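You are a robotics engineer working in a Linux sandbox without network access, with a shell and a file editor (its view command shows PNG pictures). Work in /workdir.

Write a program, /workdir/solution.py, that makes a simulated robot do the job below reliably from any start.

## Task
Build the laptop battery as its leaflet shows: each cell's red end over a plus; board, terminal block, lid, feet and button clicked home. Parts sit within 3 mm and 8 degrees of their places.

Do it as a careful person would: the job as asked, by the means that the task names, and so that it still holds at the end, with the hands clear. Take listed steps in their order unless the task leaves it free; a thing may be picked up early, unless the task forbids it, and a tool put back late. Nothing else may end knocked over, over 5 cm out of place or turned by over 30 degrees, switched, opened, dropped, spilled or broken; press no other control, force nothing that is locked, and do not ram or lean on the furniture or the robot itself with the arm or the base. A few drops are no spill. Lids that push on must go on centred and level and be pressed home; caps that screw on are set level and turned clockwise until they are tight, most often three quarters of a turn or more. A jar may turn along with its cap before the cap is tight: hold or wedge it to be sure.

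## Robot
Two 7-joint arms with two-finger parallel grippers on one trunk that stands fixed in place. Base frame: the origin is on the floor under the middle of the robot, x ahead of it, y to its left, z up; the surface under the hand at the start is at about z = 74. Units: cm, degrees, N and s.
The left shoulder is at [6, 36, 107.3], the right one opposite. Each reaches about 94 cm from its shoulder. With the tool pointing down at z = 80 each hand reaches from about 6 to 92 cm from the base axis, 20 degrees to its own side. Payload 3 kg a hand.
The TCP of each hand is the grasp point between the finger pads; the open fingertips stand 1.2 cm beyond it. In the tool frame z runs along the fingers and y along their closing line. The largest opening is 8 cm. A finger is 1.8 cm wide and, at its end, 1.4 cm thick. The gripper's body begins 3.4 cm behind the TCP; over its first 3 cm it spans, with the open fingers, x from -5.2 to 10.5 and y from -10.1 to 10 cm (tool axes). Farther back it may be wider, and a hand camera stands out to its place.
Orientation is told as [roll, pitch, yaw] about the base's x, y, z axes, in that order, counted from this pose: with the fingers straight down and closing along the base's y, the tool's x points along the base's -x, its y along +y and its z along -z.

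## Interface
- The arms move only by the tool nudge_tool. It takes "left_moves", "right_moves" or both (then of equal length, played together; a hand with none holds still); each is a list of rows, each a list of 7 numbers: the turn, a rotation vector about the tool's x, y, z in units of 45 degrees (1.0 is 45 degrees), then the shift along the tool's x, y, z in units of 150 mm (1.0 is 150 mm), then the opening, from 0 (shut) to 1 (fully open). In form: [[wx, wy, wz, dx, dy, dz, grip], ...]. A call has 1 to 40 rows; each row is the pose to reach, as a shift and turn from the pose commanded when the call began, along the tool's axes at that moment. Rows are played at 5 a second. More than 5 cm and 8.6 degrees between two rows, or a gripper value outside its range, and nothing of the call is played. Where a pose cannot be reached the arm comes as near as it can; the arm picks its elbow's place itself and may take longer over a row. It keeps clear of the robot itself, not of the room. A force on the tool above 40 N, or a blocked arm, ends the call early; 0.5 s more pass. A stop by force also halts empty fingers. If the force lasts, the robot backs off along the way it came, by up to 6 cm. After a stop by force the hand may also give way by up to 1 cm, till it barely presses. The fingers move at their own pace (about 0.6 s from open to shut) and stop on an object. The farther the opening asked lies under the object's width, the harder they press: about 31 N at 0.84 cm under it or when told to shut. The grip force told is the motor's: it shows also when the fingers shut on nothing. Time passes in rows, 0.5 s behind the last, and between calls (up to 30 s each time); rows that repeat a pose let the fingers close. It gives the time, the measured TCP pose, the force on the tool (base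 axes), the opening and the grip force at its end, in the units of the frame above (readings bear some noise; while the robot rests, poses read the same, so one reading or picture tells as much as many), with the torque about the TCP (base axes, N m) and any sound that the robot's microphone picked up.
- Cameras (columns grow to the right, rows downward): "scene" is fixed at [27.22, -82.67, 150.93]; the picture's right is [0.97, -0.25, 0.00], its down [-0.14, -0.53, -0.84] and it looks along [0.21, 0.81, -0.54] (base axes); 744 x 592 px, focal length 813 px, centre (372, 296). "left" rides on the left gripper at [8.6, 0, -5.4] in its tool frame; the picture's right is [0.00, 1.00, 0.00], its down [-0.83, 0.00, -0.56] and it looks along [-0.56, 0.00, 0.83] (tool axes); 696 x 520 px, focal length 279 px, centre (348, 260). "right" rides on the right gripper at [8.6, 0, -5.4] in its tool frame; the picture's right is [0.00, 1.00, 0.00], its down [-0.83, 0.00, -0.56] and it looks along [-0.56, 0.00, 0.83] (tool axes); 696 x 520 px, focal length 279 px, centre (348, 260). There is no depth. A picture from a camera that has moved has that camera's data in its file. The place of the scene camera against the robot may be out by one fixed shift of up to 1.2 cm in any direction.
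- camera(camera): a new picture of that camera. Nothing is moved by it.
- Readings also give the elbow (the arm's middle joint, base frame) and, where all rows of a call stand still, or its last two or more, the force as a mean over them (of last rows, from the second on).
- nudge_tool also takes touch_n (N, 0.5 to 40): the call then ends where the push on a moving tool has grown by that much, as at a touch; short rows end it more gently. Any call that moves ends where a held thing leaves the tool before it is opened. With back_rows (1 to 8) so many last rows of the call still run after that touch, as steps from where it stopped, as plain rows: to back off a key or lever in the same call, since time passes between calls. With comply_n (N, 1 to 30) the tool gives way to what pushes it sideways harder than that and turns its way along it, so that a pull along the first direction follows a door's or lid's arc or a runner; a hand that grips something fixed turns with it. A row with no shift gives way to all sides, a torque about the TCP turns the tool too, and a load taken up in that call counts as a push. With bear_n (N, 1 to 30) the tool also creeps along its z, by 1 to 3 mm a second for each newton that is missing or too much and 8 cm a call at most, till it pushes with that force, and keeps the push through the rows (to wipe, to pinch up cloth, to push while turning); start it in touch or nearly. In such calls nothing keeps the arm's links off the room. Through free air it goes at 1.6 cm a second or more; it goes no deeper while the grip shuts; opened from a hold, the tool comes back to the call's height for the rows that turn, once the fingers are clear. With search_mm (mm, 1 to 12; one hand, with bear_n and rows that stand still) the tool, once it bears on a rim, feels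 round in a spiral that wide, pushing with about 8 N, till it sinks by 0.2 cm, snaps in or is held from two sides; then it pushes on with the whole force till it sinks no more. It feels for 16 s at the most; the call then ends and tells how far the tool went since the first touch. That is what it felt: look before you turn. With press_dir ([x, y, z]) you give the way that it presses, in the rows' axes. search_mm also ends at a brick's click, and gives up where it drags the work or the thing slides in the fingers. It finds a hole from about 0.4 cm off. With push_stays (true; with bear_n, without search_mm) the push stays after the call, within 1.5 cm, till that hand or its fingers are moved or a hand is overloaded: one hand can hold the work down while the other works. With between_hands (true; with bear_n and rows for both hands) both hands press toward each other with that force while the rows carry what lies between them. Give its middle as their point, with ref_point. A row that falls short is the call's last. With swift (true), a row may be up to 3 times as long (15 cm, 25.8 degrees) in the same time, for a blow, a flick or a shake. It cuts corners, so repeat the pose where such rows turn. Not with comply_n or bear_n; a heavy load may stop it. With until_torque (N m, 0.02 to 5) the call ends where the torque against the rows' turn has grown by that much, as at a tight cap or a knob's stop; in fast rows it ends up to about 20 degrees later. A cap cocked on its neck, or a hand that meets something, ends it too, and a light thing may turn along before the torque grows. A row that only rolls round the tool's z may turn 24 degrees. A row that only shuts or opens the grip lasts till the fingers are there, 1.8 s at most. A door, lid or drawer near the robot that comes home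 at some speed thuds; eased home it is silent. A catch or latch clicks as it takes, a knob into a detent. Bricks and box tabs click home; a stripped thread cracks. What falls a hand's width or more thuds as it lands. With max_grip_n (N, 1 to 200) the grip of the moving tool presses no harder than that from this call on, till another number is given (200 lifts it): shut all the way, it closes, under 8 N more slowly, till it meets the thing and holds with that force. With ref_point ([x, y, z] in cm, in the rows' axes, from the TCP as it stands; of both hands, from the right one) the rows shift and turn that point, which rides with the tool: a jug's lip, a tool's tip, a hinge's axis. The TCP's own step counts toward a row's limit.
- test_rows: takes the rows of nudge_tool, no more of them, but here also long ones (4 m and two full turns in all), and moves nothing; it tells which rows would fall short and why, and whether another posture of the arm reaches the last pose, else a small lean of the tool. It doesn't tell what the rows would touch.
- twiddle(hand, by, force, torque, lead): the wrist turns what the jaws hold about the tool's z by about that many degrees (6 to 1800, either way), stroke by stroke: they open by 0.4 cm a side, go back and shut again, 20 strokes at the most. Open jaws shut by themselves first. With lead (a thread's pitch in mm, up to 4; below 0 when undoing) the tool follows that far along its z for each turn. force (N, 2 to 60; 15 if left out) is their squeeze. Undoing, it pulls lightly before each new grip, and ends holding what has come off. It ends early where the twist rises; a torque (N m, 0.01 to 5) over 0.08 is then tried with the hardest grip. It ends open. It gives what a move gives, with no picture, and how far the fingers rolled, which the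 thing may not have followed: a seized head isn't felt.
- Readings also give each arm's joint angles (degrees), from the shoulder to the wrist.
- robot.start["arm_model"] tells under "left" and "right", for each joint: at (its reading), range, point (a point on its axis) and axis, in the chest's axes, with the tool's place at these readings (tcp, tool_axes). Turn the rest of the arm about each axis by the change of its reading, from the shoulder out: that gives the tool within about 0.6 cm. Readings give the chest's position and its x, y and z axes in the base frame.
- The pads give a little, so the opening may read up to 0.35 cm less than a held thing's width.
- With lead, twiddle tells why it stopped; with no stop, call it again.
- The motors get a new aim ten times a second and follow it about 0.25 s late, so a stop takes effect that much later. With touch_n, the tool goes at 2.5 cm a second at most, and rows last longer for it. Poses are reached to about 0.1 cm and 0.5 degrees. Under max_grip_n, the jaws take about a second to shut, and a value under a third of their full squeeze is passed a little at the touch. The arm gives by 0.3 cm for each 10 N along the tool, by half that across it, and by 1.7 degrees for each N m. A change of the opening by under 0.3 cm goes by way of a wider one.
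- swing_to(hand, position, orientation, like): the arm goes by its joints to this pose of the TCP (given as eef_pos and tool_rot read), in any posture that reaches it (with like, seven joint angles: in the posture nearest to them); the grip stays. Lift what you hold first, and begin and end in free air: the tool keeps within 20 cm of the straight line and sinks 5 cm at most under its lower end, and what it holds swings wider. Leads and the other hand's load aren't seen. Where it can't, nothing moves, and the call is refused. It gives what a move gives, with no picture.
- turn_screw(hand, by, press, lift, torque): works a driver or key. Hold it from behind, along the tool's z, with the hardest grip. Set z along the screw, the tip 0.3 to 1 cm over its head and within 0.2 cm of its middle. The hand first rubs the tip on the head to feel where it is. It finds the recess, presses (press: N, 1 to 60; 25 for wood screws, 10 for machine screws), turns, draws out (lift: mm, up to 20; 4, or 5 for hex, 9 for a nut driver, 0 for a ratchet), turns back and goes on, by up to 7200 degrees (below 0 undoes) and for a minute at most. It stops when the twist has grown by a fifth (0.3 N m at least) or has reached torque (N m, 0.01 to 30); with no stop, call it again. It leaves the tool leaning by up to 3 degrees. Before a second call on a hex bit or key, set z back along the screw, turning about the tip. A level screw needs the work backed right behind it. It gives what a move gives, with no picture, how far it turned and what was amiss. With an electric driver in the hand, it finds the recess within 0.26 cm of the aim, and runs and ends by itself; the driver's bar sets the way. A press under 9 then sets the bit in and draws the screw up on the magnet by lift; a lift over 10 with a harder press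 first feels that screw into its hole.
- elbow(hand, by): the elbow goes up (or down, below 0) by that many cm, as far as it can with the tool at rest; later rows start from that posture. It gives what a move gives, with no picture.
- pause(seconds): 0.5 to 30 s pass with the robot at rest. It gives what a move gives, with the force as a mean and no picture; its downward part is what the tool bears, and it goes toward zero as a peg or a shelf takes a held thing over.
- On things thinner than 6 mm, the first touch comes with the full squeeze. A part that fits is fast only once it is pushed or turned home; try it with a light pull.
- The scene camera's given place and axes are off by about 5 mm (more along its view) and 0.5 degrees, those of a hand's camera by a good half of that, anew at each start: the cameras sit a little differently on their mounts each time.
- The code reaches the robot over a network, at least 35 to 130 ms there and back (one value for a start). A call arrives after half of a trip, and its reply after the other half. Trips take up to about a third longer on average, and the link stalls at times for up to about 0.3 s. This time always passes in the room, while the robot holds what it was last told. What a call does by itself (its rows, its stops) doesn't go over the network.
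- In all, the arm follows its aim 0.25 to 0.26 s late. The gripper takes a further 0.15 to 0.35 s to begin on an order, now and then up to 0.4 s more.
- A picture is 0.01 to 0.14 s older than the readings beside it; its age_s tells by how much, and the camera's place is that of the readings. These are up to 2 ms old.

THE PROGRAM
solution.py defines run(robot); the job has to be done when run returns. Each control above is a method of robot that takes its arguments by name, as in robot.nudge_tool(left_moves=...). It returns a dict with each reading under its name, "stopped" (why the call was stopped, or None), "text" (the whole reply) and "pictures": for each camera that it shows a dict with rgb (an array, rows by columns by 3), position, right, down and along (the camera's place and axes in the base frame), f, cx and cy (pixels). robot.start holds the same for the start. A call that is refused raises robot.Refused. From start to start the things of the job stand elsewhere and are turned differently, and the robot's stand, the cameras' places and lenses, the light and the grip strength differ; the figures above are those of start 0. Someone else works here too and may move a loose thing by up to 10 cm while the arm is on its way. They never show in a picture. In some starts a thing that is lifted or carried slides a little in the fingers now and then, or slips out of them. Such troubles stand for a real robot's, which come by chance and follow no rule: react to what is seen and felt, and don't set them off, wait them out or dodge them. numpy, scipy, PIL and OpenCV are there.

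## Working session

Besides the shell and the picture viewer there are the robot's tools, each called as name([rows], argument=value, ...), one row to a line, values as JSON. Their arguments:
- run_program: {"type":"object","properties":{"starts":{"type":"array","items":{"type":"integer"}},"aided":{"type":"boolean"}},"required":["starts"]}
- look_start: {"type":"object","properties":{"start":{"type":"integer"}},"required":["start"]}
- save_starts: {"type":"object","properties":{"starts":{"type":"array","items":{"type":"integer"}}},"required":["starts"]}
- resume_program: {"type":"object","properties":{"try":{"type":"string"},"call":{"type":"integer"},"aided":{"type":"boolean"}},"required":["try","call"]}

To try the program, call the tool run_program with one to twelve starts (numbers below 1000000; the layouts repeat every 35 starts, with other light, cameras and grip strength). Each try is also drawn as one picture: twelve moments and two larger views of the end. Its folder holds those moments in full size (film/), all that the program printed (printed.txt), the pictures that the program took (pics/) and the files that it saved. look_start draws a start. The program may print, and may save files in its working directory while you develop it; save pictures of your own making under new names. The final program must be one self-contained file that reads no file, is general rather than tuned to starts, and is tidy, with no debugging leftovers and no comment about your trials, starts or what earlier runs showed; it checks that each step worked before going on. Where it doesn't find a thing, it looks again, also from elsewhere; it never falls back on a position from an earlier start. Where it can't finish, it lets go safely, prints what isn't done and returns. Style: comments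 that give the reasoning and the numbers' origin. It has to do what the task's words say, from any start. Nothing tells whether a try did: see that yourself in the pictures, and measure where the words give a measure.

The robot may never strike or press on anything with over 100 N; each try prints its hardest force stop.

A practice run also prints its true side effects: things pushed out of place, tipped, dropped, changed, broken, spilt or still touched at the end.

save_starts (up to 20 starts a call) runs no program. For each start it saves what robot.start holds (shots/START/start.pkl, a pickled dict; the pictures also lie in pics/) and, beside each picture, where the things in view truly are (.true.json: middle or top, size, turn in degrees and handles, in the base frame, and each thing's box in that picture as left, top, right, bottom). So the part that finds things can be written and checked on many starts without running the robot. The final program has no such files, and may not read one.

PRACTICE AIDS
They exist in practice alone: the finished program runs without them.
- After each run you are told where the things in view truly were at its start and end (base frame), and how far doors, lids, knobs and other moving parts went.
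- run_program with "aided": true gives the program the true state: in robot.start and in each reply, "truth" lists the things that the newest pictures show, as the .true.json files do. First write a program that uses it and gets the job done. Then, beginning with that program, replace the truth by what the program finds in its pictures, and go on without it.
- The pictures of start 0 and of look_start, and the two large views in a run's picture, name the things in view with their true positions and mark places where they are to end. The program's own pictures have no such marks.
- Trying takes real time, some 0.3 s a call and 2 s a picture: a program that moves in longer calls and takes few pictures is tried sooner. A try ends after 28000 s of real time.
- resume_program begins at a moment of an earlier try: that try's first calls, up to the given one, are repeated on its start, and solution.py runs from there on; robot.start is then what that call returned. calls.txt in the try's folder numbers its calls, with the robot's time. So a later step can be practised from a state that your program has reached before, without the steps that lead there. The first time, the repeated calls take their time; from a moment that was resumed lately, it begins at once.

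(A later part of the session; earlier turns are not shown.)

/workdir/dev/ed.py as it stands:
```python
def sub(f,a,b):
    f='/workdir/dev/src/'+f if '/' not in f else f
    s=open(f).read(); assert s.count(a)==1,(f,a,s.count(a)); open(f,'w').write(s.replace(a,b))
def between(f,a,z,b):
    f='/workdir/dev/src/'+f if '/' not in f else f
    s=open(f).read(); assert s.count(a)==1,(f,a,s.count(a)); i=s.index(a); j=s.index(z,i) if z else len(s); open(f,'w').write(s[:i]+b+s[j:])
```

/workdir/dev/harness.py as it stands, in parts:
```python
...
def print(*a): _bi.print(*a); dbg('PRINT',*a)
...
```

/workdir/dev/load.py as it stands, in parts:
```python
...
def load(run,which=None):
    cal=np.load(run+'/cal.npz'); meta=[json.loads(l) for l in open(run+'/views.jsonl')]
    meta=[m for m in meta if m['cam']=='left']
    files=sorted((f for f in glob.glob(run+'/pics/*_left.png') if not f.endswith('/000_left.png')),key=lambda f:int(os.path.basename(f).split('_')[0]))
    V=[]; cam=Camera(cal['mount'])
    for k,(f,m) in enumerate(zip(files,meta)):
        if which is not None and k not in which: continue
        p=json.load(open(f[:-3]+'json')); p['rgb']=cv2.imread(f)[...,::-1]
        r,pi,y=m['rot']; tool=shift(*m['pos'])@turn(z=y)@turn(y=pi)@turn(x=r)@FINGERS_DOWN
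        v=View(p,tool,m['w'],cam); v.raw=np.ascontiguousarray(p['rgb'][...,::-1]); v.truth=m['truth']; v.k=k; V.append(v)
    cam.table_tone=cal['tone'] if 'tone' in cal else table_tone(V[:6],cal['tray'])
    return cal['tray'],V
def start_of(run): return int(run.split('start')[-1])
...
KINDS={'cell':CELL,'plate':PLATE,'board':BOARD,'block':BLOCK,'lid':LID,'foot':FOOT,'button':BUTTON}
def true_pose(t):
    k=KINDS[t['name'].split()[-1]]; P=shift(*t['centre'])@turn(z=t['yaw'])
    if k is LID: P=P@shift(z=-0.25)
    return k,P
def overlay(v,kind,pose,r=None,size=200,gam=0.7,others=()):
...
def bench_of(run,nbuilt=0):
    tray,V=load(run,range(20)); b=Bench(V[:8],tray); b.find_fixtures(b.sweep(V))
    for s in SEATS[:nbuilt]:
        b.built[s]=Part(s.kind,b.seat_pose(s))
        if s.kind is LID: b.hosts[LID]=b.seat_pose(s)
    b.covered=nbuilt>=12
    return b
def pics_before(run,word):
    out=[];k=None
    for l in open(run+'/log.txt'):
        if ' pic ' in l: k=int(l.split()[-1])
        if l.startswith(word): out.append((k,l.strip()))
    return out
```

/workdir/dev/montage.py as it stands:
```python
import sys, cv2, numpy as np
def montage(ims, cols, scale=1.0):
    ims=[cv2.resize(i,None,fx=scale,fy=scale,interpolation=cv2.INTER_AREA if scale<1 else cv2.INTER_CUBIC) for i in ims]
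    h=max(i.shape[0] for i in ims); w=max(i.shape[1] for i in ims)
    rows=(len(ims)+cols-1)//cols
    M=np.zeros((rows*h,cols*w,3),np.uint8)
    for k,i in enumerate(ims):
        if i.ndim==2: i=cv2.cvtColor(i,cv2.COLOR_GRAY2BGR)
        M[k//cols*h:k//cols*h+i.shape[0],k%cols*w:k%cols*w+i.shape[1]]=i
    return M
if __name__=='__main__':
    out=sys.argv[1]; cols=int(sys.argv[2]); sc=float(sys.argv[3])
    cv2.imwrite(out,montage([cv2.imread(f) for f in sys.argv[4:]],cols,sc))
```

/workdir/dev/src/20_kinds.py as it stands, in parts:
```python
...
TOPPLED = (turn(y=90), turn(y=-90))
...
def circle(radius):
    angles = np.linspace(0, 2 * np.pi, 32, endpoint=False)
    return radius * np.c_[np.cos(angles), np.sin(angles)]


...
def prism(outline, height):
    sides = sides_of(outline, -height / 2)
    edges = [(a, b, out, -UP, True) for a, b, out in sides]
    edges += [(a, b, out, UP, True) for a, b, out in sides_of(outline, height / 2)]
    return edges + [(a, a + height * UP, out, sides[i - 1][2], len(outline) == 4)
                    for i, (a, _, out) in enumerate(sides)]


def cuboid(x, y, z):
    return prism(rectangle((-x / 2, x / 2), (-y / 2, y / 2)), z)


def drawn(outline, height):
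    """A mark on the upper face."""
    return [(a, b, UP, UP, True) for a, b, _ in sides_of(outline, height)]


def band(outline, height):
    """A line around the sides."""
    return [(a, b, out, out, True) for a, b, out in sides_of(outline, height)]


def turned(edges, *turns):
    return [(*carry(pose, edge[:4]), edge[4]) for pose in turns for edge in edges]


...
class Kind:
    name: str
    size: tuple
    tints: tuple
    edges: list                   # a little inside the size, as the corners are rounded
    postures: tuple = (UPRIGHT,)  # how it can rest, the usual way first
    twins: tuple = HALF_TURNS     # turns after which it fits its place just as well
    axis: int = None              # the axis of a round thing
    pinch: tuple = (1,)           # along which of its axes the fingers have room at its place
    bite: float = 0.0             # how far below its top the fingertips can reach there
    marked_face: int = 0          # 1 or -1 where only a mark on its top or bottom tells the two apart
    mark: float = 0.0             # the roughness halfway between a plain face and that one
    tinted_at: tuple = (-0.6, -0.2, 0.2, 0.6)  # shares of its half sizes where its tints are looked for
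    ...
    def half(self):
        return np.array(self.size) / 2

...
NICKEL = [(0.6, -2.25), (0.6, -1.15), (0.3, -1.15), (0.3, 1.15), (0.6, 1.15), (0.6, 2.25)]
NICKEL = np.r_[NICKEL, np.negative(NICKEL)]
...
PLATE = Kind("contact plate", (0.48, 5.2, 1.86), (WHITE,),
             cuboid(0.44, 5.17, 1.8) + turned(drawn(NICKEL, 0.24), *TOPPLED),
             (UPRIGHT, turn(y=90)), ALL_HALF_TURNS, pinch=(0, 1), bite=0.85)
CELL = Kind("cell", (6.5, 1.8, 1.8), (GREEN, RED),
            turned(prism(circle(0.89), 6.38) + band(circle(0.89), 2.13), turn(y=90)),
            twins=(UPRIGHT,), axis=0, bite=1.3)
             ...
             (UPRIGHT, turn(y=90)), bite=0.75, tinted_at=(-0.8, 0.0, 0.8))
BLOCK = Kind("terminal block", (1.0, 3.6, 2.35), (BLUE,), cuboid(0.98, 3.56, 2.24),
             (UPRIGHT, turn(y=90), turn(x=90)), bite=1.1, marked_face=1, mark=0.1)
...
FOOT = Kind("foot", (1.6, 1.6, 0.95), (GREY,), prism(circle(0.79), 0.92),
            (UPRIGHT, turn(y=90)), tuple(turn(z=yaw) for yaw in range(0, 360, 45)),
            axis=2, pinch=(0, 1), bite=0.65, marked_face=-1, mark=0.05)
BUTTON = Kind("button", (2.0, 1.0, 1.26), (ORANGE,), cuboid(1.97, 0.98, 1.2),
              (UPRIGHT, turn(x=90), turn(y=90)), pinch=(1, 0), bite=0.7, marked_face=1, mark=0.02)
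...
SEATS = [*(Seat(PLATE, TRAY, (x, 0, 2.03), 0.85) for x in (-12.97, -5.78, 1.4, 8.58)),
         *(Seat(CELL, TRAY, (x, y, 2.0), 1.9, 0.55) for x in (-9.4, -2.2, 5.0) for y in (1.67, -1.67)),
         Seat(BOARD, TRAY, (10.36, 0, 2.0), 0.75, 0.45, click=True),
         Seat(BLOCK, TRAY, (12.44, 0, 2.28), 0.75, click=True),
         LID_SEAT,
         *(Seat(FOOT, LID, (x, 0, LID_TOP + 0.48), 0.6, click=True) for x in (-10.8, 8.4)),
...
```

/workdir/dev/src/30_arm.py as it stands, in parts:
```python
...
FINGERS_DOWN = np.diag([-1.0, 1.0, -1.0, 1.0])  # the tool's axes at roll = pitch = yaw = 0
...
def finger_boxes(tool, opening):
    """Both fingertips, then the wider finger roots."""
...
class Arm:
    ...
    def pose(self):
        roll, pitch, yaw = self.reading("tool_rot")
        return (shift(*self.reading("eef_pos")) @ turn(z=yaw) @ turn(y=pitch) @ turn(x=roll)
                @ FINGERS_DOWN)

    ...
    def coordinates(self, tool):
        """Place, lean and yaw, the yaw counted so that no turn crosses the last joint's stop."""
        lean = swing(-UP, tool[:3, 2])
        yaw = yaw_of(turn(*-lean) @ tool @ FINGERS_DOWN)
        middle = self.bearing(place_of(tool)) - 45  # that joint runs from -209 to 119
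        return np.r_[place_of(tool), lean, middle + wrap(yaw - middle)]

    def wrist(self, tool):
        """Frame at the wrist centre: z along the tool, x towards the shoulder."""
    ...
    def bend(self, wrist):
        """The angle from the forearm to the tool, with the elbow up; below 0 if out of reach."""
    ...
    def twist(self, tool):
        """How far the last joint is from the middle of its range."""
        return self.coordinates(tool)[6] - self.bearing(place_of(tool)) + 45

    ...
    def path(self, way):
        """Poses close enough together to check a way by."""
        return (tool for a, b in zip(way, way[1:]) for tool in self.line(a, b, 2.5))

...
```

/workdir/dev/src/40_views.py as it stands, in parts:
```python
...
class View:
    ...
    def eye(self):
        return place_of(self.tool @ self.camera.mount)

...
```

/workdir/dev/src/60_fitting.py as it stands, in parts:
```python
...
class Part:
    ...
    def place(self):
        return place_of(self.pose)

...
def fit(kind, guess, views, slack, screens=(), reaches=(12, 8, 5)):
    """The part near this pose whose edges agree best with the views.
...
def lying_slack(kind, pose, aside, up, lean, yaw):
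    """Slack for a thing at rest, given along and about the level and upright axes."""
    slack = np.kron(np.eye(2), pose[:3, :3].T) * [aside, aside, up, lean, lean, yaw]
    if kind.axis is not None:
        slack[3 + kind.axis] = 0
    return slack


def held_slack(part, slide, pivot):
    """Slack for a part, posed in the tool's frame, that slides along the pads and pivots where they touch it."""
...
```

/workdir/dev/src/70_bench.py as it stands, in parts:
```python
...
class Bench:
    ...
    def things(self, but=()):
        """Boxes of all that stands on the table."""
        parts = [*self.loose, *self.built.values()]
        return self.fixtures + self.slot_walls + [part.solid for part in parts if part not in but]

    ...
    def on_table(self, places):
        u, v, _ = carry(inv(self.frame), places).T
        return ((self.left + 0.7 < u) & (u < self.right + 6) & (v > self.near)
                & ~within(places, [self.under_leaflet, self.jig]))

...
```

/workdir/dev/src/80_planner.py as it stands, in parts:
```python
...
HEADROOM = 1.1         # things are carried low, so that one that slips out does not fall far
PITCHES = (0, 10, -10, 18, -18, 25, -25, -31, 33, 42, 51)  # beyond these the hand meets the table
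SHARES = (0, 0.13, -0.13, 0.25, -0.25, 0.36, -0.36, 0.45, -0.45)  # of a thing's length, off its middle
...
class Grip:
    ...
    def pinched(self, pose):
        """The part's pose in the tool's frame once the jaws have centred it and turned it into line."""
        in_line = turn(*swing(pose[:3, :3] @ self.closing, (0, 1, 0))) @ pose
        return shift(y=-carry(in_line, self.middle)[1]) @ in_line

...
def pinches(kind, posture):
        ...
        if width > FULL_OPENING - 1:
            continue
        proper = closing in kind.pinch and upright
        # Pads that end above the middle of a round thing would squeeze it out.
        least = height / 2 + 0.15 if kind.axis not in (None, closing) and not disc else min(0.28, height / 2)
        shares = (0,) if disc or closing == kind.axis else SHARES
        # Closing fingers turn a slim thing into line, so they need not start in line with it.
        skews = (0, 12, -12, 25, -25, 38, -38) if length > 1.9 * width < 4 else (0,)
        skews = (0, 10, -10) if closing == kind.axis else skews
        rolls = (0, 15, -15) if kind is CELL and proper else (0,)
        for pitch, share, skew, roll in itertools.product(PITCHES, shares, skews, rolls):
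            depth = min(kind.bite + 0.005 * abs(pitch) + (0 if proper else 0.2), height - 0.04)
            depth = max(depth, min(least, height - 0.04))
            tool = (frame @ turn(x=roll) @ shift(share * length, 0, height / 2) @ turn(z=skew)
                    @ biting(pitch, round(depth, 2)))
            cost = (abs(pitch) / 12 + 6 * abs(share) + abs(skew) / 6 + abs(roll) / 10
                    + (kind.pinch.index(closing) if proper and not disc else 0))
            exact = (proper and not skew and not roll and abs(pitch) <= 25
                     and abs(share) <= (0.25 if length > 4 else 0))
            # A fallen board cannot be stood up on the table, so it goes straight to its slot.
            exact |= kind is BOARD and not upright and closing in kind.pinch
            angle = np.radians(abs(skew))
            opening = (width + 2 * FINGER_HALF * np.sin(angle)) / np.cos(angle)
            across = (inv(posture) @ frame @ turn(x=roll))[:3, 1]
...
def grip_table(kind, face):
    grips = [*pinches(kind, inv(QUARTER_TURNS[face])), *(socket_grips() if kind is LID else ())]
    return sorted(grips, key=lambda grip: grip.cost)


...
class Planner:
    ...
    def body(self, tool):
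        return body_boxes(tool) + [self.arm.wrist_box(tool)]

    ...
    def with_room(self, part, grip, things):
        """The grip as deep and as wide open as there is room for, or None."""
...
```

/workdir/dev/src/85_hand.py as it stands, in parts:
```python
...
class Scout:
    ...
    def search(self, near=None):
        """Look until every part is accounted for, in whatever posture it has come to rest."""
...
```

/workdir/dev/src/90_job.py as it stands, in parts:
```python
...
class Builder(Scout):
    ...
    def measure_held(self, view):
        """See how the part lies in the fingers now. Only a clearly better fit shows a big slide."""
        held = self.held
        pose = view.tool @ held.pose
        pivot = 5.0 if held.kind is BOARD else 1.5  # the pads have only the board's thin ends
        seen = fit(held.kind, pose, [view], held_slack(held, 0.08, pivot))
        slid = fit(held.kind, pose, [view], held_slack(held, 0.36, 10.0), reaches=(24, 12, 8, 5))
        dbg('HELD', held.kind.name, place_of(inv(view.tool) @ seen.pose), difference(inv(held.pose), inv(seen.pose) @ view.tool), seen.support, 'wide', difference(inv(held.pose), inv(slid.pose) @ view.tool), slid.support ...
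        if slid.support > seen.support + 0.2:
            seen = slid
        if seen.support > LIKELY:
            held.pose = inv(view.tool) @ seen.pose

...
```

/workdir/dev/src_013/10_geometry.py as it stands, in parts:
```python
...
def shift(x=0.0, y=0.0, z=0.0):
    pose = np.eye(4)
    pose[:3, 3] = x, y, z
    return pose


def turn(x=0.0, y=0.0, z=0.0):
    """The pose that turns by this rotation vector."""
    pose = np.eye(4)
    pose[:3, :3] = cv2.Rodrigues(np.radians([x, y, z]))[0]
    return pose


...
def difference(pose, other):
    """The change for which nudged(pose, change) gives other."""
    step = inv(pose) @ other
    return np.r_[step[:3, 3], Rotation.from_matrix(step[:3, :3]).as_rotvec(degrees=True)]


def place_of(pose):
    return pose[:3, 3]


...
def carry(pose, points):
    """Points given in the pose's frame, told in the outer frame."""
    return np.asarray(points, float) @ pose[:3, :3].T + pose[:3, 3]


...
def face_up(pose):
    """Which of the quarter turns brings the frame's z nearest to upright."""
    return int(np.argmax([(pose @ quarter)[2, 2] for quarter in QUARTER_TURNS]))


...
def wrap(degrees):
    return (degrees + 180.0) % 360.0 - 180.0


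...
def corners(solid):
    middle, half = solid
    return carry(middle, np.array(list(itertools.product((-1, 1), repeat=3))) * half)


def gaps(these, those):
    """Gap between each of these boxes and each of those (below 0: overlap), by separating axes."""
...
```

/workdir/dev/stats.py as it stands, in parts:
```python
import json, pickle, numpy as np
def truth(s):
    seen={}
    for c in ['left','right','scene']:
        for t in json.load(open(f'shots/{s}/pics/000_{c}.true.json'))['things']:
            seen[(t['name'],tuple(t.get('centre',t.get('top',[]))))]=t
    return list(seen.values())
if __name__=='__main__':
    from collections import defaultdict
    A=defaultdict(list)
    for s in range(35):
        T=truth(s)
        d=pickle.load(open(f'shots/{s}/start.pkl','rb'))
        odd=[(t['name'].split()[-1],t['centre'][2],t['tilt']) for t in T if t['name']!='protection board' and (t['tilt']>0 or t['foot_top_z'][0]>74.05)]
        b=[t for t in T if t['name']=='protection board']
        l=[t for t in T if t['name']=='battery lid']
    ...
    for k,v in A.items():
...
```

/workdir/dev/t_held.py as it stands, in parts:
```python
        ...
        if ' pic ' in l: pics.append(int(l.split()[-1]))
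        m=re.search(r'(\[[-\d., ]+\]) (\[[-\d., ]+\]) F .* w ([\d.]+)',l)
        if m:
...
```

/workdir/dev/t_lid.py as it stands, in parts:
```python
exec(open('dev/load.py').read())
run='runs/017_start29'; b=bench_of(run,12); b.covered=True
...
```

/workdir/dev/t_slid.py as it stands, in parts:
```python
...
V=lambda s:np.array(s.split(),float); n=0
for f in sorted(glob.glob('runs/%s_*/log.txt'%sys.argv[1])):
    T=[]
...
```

```bash
cd /workdir && export OMP_NUM_THREADS=1; cat > dev/cases.py <<'E'
exec(open('dev/load.py').read())
import re
def held_cases(name,pattern='018',most=4):
    """(run, pic, view before the pick, view when held, truth before, truth held, tool at closing)"""
    kind=KINDS[name]; out=[]
    for run in sorted(glob.glob('runs/%s_*'%pattern)):
        if not os.path.exists(run+'/cal.npz'): continue
        pics=[];close=None;w0=0;cases=[]
        for l in open(run+'/log.txt'):
            if ' pic ' in l: pics.append(int(l.split()[-1]))
            m=re.search(r'(\[[-\d., ]+\]) (\[[-\d., ]+\]) F .* w ([\d.]+)',l)
            if m:
                w=float(m[3])
                if w<w0-0.3 and w>0.1: r,p,y=eval(m[2]); close=(shift(*eval(m[1]))@turn(z=y)@turn(y=p)@turn(x=r)@FINGERS_DOWN,pics[-1] if pics else 0)
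                w0=w
            if l.startswith('HELD '+kind.name) and pics[-1]==close[1]+1: cases.append((*close,pics[-1]))
        for tool,k0,k1 in cases[:most]:
            tray,(v0,v)=load(run,[k0,k1])
            def tr(v,p):
                ts=[t for t in v.truth if t['name'].endswith(name)]
                return min(ts,key=lambda t:norm(np.array(t['centre'])-p)) if ts else None
            t0,t1=tr(v0,place_of(tool)),tr(v,place_of(v.tool))
            if t0 and t1 and (t0['tilt']<4 or kind is CELL): out.append((run[5:].replace('_start',':'),k1,v0,v,t0,t1,tool))
    return out
def prior(kind,c):
    _,_,v0,v,t0,t1,tool=c
    g=true_pose(t0)[1]; q=fit(kind,g,[v0],lying_slack(kind,g,.15,.03,.3,2))
    h=inv(tool)@q.pose; ax=np.argmax(abs(h[1,:3])); cl=np.eye(3)[ax]*np.sign(h[1,ax])
    if kind is FOOT: cl=h[1,:3]
    return Part(kind,Grip(None,cl,(0,0,0)).pinched(h)),q
E
cat > /tmp/a.py <<'E'
exec(open('dev/cases.py').read())
ims=[]
for name,pick in (('plate',('018:27:30','018:28:21','018:20:24')),('cell',('018:10:33','018:24:36','018:31:43'))):
  kind=KINDS[name]
  for c in held_cases(name,most=6):
    if '%s:%d'%c[:2] in pick:
        h,_=prior(kind,c); v=c[3]; q=fit(kind,v.tool@h.pose,[v],held_slack(h,.03,1)); im=overlay(v,kind,q.pose,size=440)
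        m=cv2.dilate(np.uint8((im==(255,0,255)).all(2)),np.ones((2,2)))>0; im[m]=(255,0,255); ims.append(im)
cv2.imwrite('out/a.png',montage(ims,3))
E
python /tmp/a.py
```

```text
(no output)
```

View /workdir/out/a.png

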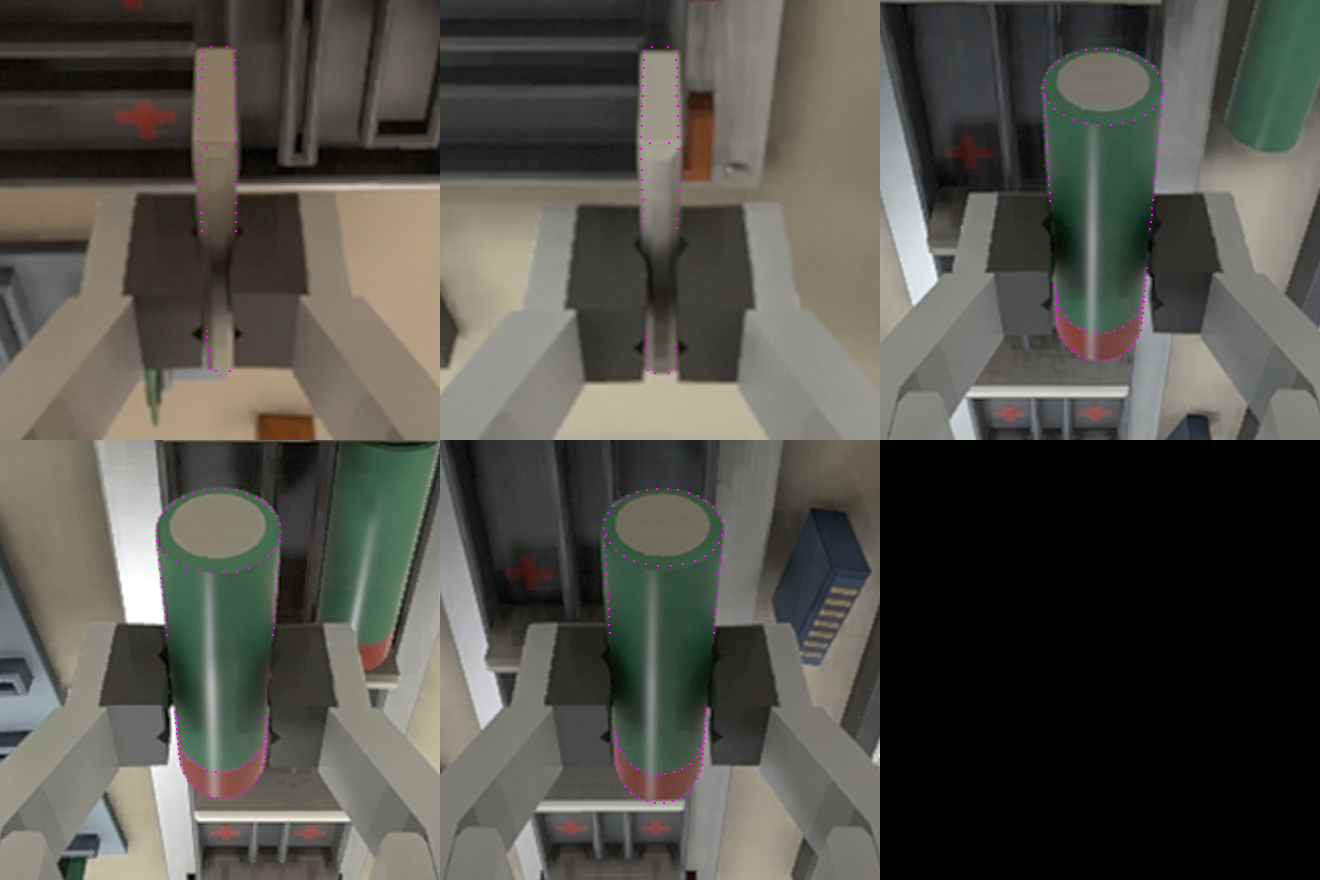

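```bash
cd /workdir && export OMP_NUM_THREADS=1; cat > dev/t_size.py <<'E'
exec(open('dev/cases.py').read())
def scan(name,make,params,most):
    C=held_cases(name,'01[78]',most); print(name,len(C))
    for p in params:
        k0=KINDS[name]; k0.edges=make(*p); k0.__dict__.pop('dots',None); kind=k0; R=[]
        for c in C:
            h,q0=prior(kind,c); v=c[3]; T=carry(inv(v.tool),c[5]['centre'])
            if norm(h.place-T)>.25: continue
            a=fit(kind,v.tool@h.pose,[v],held_slack(h,.08,1.5)); b=fit(kind,v.tool@h.pose,[v],held_slack(h,.36,10),reaches=(24,12,8,5))
            R.append([q0.support,a.support,b.support-a.support,*(h.place-T)[::2],*(place_of(inv(v.tool)@a.pose)-T)[::2],*(place_of(inv(v.tool)@b.pose)-T)[::2],norm(difference(v.tool@h.pose,b.pose)[3:])])
        R=np.array(R); m=np.median(R,0); print(p,'table %.2f held %.2f gain %.2f/%.2f'%(*m[:3],np.percentile(R[:,2],95)),'prior',m[3:5],'tight',m[5:7],'wide',m[7:])
if __name__=='__main__':
  scan('plate',lambda t,l,h:cuboid(t,l,h)+turned(drawn(NICKEL,0.24),*TOPPLED),[(.44,5.17,1.8),(.47,5.17,1.8),(.5,5.17,1.8),(.52,5.17,1.8),(.5,5.2,1.8),(.5,5.2,1.86),(.5,5.15,1.84),(.48,5.2,1.83)],2)
  scan('cell',lambda r,l,b:turned(prism(circle(r),l)+band(circle(r),b),turn(y=90)),[(.89,6.38,2.13),(.9,6.38,2.13),(.91,6.38,2.13),(.9,6.44,2.13),(.9,6.5,2.13),(.9,6.44,2.18),(.9,6.44,2.08)],2)
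  scan('button',cuboid,[(1.97,.98,1.2),(2,1,1.2),(2,1,1.26),(2,1,1.15)],1)
  scan('block',cuboid,[(.98,3.56,2.24),(1,3.6,2.24),(1,3.6,2.3),(1,3.6,2.36)],1)
  scan('foot',lambda r,h:prism(circle(r),h),[(.79,.92),(.8,.92),(.8,.96),(.8,1)],1)
E
python dev/t_size.py
```

```text
plate 43
(0.44, 5.17, 1.8) table 0.70 held 0.54 gain 0.08/0.17 prior [0.03 0.05] tight [0.03 0.01] wide [ 0.25 -0.23  2.81]
(0.47, 5.17, 1.8) table 0.78 held 0.68 gain 0.05/0.12 prior [0.02 0.06] tight [-0.01  0.05] wide [ 0.14 -0.13  2.93]
(0.5, 5.17, 1.8) table 0.78 held 0.76 gain 0.01/0.05 prior [0.02 0.07] tight [-0.04  0.08] wide [-0.08  0.1   2.29]
(0.52, 5.17, 1.8) table 0.75 held 0.75 gain 0.04/0.09 prior [0.   0.08] tight [-0.08  0.11] wide [-0.19  0.2   2.13]
(0.5, 5.2, 1.8) table 0.78 held 0.76 gain 0.02/0.06 prior [0.01 0.07] tight [-0.05  0.08] wide [-0.08  0.08  2.55]
(0.5, 5.2, 1.86) table 0.76 held 0.73 gain 0.03/0.08 prior [0.04 0.08] tight [0.05 0.08] wide [-0.04  0.01  2.77]
(0.5, 5.15, 1.84) table 0.77 held 0.73 gain 0.02/0.06 prior [0.03 0.07] tight [0.01 0.08] wide [-0.03  0.03  3.16]
(0.48, 5.2, 1.83) table 0.78 held 0.70 gain 0.04/0.11 prior [0.02 0.07] tight [0.03 0.06] wide [ 0.07 -0.08  2.76]
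cell 48
(0.89, 6.38, 2.13) table 0.69 held 0.65 gain 0.01/0.25 prior [ 0.03 -0.03] tight [ 0.14 -0.1 ] wide [ 0.16 -0.13  1.12]
(0.9, 6.38, 2.13) table 0.69 held 0.66 gain 0.01/0.23 prior [ 0.02 -0.01] tight [ 0.09 -0.06] wide [ 0.11 -0.09  0.81]
(0.91, 6.38, 2.13) table 0.69 held 0.66 gain 0.01/0.24 prior [ 0.01 -0.  ] tight [ 0.05 -0.02] wide [ 0.06 -0.04  0.58]
(0.9, 6.44, 2.13) table 0.69 held 0.66 gain 0.00/0.24 prior [-0. -0.] tight [ 0.06 -0.05] wide [ 0.08 -0.07  0.85]
(0.9, 6.5, 2.13) table 0.67 held 0.65 gain 0.00/0.21 prior [-0.02  0.  ] tight [ 0.04 -0.04] wide [ 0.05 -0.06  0.93]
(0.9, 6.44, 2.18) table 0.70 held 0.65 gain 0.01/0.25 prior [ 0. -0.] tight [ 0.05 -0.04] wide [ 0.07 -0.06  0.94]
(0.9, 6.44, 2.08) table 0.66 held 0.63 gain 0.01/0.25 prior [-0.   -0.01] tight [ 0.07 -0.06] wide [ 0.09 -0.08  0.87]
button 19
(1.97, 0.98, 1.2) table 0.80 held 0.55 gain -0.01/0.10 prior [-0.03  0.13] tight [-0.    0.04] wide [ 0.11 -0.05  3.24]
(2, 1, 1.2) table 0.79 held 0.63 gain -0.01/0.10 prior [-0.04  0.14] tight [-0.05  0.08] wide [0.03 0.01 3.49]
(2, 1, 1.26) table 0.73 held 0.55 gain 0.02/0.18 prior [-0.03  0.14] tight [-0.1   0.09] wide [-0.08  0.1   2.78]
(2, 1, 1.15) table 0.81 held 0.59 gain -0.01/0.09 prior [-0.05  0.13] tight [-0.05  0.06] wide [0.01 0.05 3.85]
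block 21
(0.98, 3.56, 2.24) table 0.74 held 0.75 gain 0.03/0.06 prior [0.01 0.02] tight [ 0.05 -0.01] wide [ 0.07 -0.04  2.78]
(1, 3.6, 2.24) table 0.74 held 0.78 gain 0.01/0.03 prior [-0.02  0.06] tight [-0.03  0.04] wide [-0.02  0.02  2.2 ]
(1, 3.6, 2.3) table 0.68 held 0.71 gain 0.02/0.04 prior [-0.03  0.08] tight [-0.08  0.09] wide [-0.07  0.07  3.  ]
(1, 3.6, 2.36) table 0.59 held 0.61 gain 0.00/0.14 prior [-0.02  0.08] tight [-0.11  0.09] wide [-0.14  0.13  3.93]
foot 20
(0.79, 0.92) table 0.72 held 0.46 gain 0.00/0.05 prior [0.05 0.01] tight [0.04 0.02] wide [0.   0.04 0.96]
(0.8, 0.92) table 0.71 held 0.45 gain 0.01/0.05 prior [0.04 0.02] tight [0.   0.04] wide [-0.05  0.09  0.7 ]
(0.8, 0.96) table 0.67 held 0.43 gain 0.04/0.06 prior [0.04 0.03] tight [-0.04  0.08] wide [-0.19  0.18  1.67]
(0.8, 1) table 0.62 held 0.36 gain 0.08/0.10 prior [0.04 0.03] tight [-0.07  0.09] wide [-0.01  0.04  6.9 ]
```

```bash
cd /workdir && export OMP_NUM_THREADS=1; python - <<'E'
exec(open('dev/ed.py').read())
sub('20_kinds.py','cuboid(0.44, 5.17, 1.8)','cuboid(0.49, 5.17, 1.81)')
sub('20_kinds.py','prism(circle(0.89), 6.38) + band(circle(0.89), 2.13)','prism(circle(0.905), 6.44) + band(circle(0.905), 2.17)')
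sub('20_kinds.py','cuboid(1.97, 0.98, 1.2)','cuboid(2.0, 1.0, 1.18)')
sub('20_kinds.py','cuboid(0.98, 3.56, 2.24)','cuboid(1.0, 3.6, 2.23)')
sub('20_kinds.py','# a little inside the size, as the corners are rounded','# where pictures show them, which rounded corners and blur shift a little')
sub('90_job.py','seen.support + 0.2:','seen.support + 0.16:')
E
cat > dev/t_cover.py <<'E'
exec(open('dev/load.py').read())
class FakeRobot:
    def __init__(s,n): s.start=pickle.load(open(f'shots/{n%35}/start.pkl','rb'))
run='runs/018_start'+sys.argv[1]; b=bench_of(run); B=Builder(FakeRobot(start_of(run))); B.bench=b; P=B.planner=Planner(B.arm,b)
kind=KINDS[sys.argv[2]]; th=[t for t in b.things() if not any(t is x for x in b.trivets)]
G=grip_table(kind,0); print(run,'grips',len(G),'wall',round(b.left,1),'tray',place_of(b.frame),'leaflet',carry(inv(b.frame),corners(b.under_leaflet))[0])
us=b.left+np.array([3.5,5,7,9,12,15,18]); print('   ',us-b.left)
for v in (26,22,18,14,8,0,-10,-18):
    row=''
    for u in us:
        c=''
        for yaw in range(0,180,30):
            p=Part(kind,b.frame@shift(u,v,kind.half[2])@turn(z=yaw))
            g=next((g for g in (P.with_room(p,g,th) for g in G) if g),None) if b.on_table(p.place[None])[0] else 0
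            c+='#' if g is None else '/' if g==0 else '.' if g.cost<6 else 'o' if g.cost<11 else 'X'
        row+=' '+c
    print('%3d'%v,row,flush=True)
E
time (python dev/t_cover.py 23 cell > /tmp/o1 & python dev/t_cover.py 16 cell > /tmp/o2; wait; cat /tmp/o1 /tmp/o2)
```

```text
runs/018_start23 grips 4224 wall -40.5 tray [68.7  15.55 74.01] leaflet [-24.64  19.94  -0.48]
    [ 3.5  5.   7.   9.  12.  15.  18. ]
 26  ###### ###### ###### ###### ###### ###### //////
 22  #####X ####Xo ####X# ####o# #oo.## #o.o## //////
 18  oX##o. .o##oo .oo#o. ..oo.o ...... ...... ......
 14  .o#.o. .o..o. ...... ...... ...... ...... ......
  8  ..o.o. ...... ...... ...... ...... ...... ......
  0  ..o.o. ...... ...... ...... ...... ...... ......
-10  ..o.Xo ..o..o ...... ...... ...... ...... ......
-18  ..o.Xo ..o..o ...... ...... ...... ...... ......
runs/018_start16 grips 4224 wall -40.4 tray [58.71 25.56 73.99] leaflet [-31.35  16.14  -0.54]
    [ 3.5  5.   7.   9.  12.  15.  18. ]
 26  ###### ###### ###### ////// ////// ////// //////
 22  ###### ###### ###### ////// ////// ////// //////
 18  ###### #####X ###### #oX### ////// ////// //////
 14  .o###o ..#.#o ..o..o ..oo.o .....o .o...o .o...o
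  8  ..o.X. ...... ...... ...... ...... ...... ......
  0  ..o.#o ..o..o ...... ...... ...... ...... ......
-10  o.o.#o ..o..o ..o... ...... ...... ...... ......
-18  o.o##o ..X..o ..o... ...... ...... ...... ......
real	2m39.729s
user	4m57.679s
sys	0m0.391s
```

```bash
cd /workdir && export OMP_NUM_THREADS=1; cat > /tmp/a.py <<'E'
exec(open('dev/load.py').read())
class FakeRobot:
    def __init__(s,n): s.start=pickle.load(open(f'shots/{n%35}/start.pkl','rb'))
for st,c,yaw in ((23,[85.15,48.9,74.9],150),(10,[91.5,49.3,74.9],-177)):
  run='runs/018_start%d'%st; B=bench_of(run,9); b=Builder(FakeRobot(st)); b.bench=B; P=b.planner=Planner(b.arm,B); arm=b.arm
  p=Part(CELL,shift(*c)@turn(z=yaw)); B.loose=[p]; th=B.things([p]); R=[]
  for g in grip_table(p.kind,face_up(p.pose)):
        t=p.pose@g.tool; w=arm.wrist(t); span=72-1.3-norm(arm.shoulder-place_of(w))
        tall=gaps(P.body(t)+finger_boxes(t,g.opening+.4),B.tall); low=gaps(P.body(t),[B.table,p.solid]+th).min()
        m=[span,arm.bend(w)/10 if span>0 else 9,(148-abs(arm.twist(t)))/10,tall[:,0].min()-.3,tall[:,1].min()-.3,(low-.1)*10]
        R.append((min(m),m,tall.argmin(0),arm.coordinates(t)[3:].round(),g))
  print(carry(inv(B.frame),p.place),B.left,'feasible',sum(r[0]>0 for r in R),sum(P.with_room(p,r[4],th) is not None for r in R if r[0]>0),'span bend twist wall leaflet low')
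  R.sort(key=lambda r:-r[0])
  for r in R[:4]+sorted([r for r in R if r[0]>-1],key=lambda r:r[4].cost)[:5]: print('  ',np.round(r[1],1),r[2],r[3],round(r[4].width,1),round(r[4].cost,1),place_of(r[4].tool))
E
python /tmp/a.py; ./lg 018 10 294 301 170; ./lg 018 10 319 327 170
```

```text
[-33.4   16.35   0.89] -40.476051049481434 feasible 17 9 span bend twist wall leaflet low
   [ 3.5  4.8  0.2  0.5  3.6 22.7] [0 2] [  4. -11.   0. 111.] 1.8 10.2 [1.68 0.2  0.91]
   [ 2.9  5.   0.2  0.9  3.1 22.6] [0 2] [  4. -11.   0. 111.] 1.8 9.4 [0.9  0.2  0.91]
   [ 3.7  5.1  0.2  0.5  3.  17.5] [0 2] [ 13.  -7.   0. 112.] 1.8 10.5 [2.93 0.22 0.81]
   [ 4.   4.7  0.2  0.1  4.1 22.7] [0 2] [  4. -11.   0. 111.] 1.8 10.8 [2.39 0.2  0.91]
   [ 0.5  6.3  5.2  0.2 -0.1 29.9] [0 0] [ 9. -5.  0. 60.] 6.5 0.8 [0.   0.07 0.73]
   [ 1.8  5.4  5.2  0.7 -0.7 23. ] [0 0] [16. -9.  0. 60.] 6.5 1.5 [0.   0.11 0.77]
   [ 1.   5.9  4.2  2.3 -0.2 23. ] [0 0] [17. -6.  0. 70.] 6.5 3.2 [-0.02  0.11  0.77]
   [ 2.5  4.9  6.2 -0.7 -0.9 23. ] [0 0] [ 14. -12.   0.  50.] 6.5 3.2 [0.02 0.11 0.77]
   [ 1.6  5.5  4.2  2.8 -0.8  8.2] [0 0] [23. -9.  0. 70.] 6.5 3.8 [-0.03  0.15  0.78]
[-28.73  22.83   0.91] -40.422924449150244 feasible 9 9 span bend twist wall leaflet low
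   [ 1.6  3.9 14.6  1.2  2.1 12.7] [0 0] [ -4. -24.   0. -38.] 1.8 13.1 [3.09 0.13 0.97]
   [ 1.   4.1 14.6  1.2  1.7 12.7] [0 0] [ -4. -24.   0. -38.] 1.8 12.6 [2.5  0.13 0.97]
   [ 0.8  4.6 14.6  2.1  1.7 16.1] [0 0] [  0. -19.   0. -38.] 1.8 12.6 [3.07 0.14 0.97]
   [ 2.5  3.1 13.8  1.5  0.8 10.3] [0 0] [  2. -28.   0. -26.] 1.8 10.9 [3.11 0.17 0.96]
   [ 3.2  2.3  0.7  0.  -0.7 20.9] [4 0] [   2.  -33.    0. -177.] 1.8 5.5 [3.14 0.   0.96]
   [ 1.4  3.2 12.1 -0.2 -0.6  3. ] [0 0] [ -5. -31.   0.  -9.] 1.8 6.1 [ 1.83 -0.04  0.97]
   [ 0.2  5.1 12.1  0.3 -0.4 25.2] [0 0] [ -3. -18.   0.  -9.] 1.8 6.2 [ 3.05 -0.03  0.97]
   [ 0.2  5.1 -0.5  0.3 -0.4 32.5] [0 0] [  -3.  -18.    0. -189.] 1.8 6.2 [ 3.05 -0.03  0.97]
   [ 1.1  4.  12.1  0.  -0.4 10.2] [0 0] [ -4. -25.   0.  -9.] 1.8 6.2 [ 2.52 -0.04  0.97]
  . 294 t517  [80.92 40.43 83.64] [13.8 -17.9 -27.2] F [-0.9 0.2 0.5] w 4.25   
  . 295 t519  [88.48 48.93 81.01] [14.6 -18.1 -27.6] F [0.9 0.1 0.5] w 4.25   
THERE cell False 1 0.3 [ 0.06  0.03 -0.   -0.    0.02 -0.03] 0.76 0.87 True
  . 297 t521 T8.0 [88.06 48.53 78.05] [14.1 -18.2 -27.4] F [0.3 0.2 0.4] w 4.25   
  . 298 t522  [88.29 48.6 78.11] [14.6 -18.1 -28.1] F [0.4 0.4 -0.7] w 4.25   
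  . 299 t526 T4.0 [88.53 49.11 76.28] [14.6 -18.0 -27.6] F [0.5 0.3 0.9] w 4.25   
  . 300 t528  [88.63 49.17 76.76] [14.5 -18.0 -27.5] F [-3.1 1.8 8.1] w 0.0   
PRINT Looking again as the cell is not in the fingers.
  . 301 t530  [88.55 49.21 83.37] [14.2 -17.9 -27.5] F [0.8 -1.0 0.6] w 0.0   
  . 319 t556  [89.86 49.92 80.87] [16.6 -26.8 -31.4] F [0.1 0.3 -0.6] w 3.0   
THERE cell False 1 0.3 [-0.03 -0.01  0.03  0.    0.08 -0.02] 0.72 0.82 True
  . 321 t558 T8.0 [89.58 49.39 78.16] [16.6 -26.9 -31.4] F [-0.1 -0.4 0.7] w 3.0   
  . 322 t563 T4.0 [89.82 49.89 76.23] [16.6 -26.8 -31.4] F [0.0 -0.7 1.2] w 3.0 TOUCH
  . 323 t564  [89.8 49.89 76.26] [16.6 -26.9 -31.4] F [0.2 -0.6 2.0] w 1.69   
  . 324 t566  [89.7 49.79 81.01] [16.6 -26.8 -31.4] F [-0.4 -1.3 -0.9] w 1.69   
  . 325 t568  [89.77 49.97 86.92] [16.6 -26.9 -31.4] F [-0.1 0.7 -0.8] w 1.69   
  . 326 t572  [72.73 28.93 87.0] [8.6 -20.3 -6.1] F [0.4 0.2 -0.3] w 1.69   
  . 327 t576  [58.59 11.54 87.06] [8.2 -14.9 13.2] F [0.2 0.6 0.3] w 1.69   
```

```bash
cd /workdir && export OMP_NUM_THREADS=1; python - <<'E'
exec(open('dev/ed.py').read())
sub('80_planner.py','PITCHES = (0, 10, -10, 18, -18, 25, -25, -31, 33, 42, 51)','PITCHES = (0, 7, -7, 13, -13, 19, -19, 25, -25, -31, 33, 42, 51)')
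sub('80_planner.py','skews = (0, 10, -10) if closing','skews = (0, 7, -7, 13, -13, 19, -19) if closing')
sub('80_planner.py','6 * abs(share) + abs(skew) / 6 + abs(roll) / 10','6 * abs(share) + abs(skew) * (1 + abs(share)) / 6 + abs(roll) / 10')
E
cat > dev/check.py <<'E'
"""check.py RUN: per try, the worst true misses of the hidden parts at the last look before the lid (aided), own measures, and clicks"""
exec(open('dev/load.py').read())
import re
for run in sorted(glob.glob('runs/%s_*'%sys.argv[1]),key=start_of):
    if not os.path.exists(run+'/cal.npz'): continue
    tray=np.load(run+'/cal.npz')['tray']; log=open(run+'/log.txt').read(); last={}
    for m in map(json.loads,open(run+'/views.jsonl')):
        for t in m['truth'] or []:
            k=KINDS.get(t['name'].split()[-1]); c=carry(inv(tray),t['centre'])
            for s in SEATS[:12]:
                if s.kind is k and norm(c-s.place)<1.2: last[s]=(norm(c-s.place),max(0 if k is CELL else min(t['tilt'],180-t['tilt']),abs(wrap(t['yaw']+90)) if k is CELL else abs(abs(t['yaw'])-90)))
    heard=' '.join(re.findall(r"'heard': '([^']*)'",log))
    own=[np.array(m.split(),float) for m in re.findall(r'THERE (?:cell|contact plate|board) True \d \S+ \[(.*?)\]',log)][-11:]
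    print(run[5:],'seen %d'%len(last),'worst',np.max(list(last.values()) or [[0,0]],0),'own %.2f'%max([norm(o[:2]) for o in own] or [9]),'snap',heard.count('snap'),'pop',heard.count('pop'),'thud',heard.count('thud'),'searches',log.count('SEARCHED'),'boardtries',log.count('LOWERED board'),'setbacks',log.count('Looking again'),re.findall(r'REAL.*',log))
E
python dev/check.py 018; ./mk dev/inject.py
```

```text
018_start10 seen 12 worst [0.17 1.  ] own 0.21 snap 6 pop 0 thud 0 searches 3 boardtries 1 setbacks 2 ['REAL 929 cpu 29']
018_start14 seen 12 worst [0.15 1.  ] own 0.14 snap 6 pop 0 thud 0 searches 1 boardtries 1 setbacks 0 ['REAL 775 cpu 16']
018_start15 seen 12 worst [0.16 2.  ] own 0.18 snap 6 pop 0 thud 0 searches 0 boardtries 1 setbacks 3 ['REAL 1017 cpu 35']
018_start16 seen 12 worst [0.18 1.  ] own 0.17 snap 6 pop 0 thud 0 searches 1 boardtries 1 setbacks 1 ['REAL 839 cpu 23']
018_start20 seen 12 worst [0.16 0.  ] own 0.18 snap 6 pop 0 thud 0 searches 2 boardtries 1 setbacks 0 ['REAL 854 cpu 20']
018_start23 seen 9 worst [0.16 1.  ] own 9.00 snap 0 pop 0 thud 0 searches 1 boardtries 0 setbacks 10 ['REAL 711 cpu 49']
018_start24 seen 12 worst [0.17 2.  ] own 0.17 snap 6 pop 0 thud 0 searches 0 boardtries 1 setbacks 0 ['REAL 749 cpu 17']
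018_start26 seen 12 worst [0.18 0.  ] own 0.18 snap 6 pop 0 thud 0 searches 1 boardtries 1 setbacks 0 ['REAL 820 cpu 21']
018_start27 seen 12 worst [0.16 1.  ] own 0.12 snap 6 pop 0 thud 0 searches 5 boardtries 2 setbacks 2 ['REAL 933 cpu 19']
018_start28 seen 12 worst [0.25 2.  ] own 0.16 snap 6 pop 0 thud 0 searches 2 boardtries 1 setbacks 1 ['REAL 785 cpu 17']
018_start29 seen 12 worst [0.16 1.  ] own 0.15 snap 6 pop 0 thud 0 searches 2 boardtries 1 setbacks 1 ['REAL 743 cpu 19']
018_start31 seen 12 worst [0.17 1.  ] own 0.17 snap 6 pop 0 thud 0 searches 1 boardtries 1 setbacks 0 ['REAL 885 cpu 21']
```

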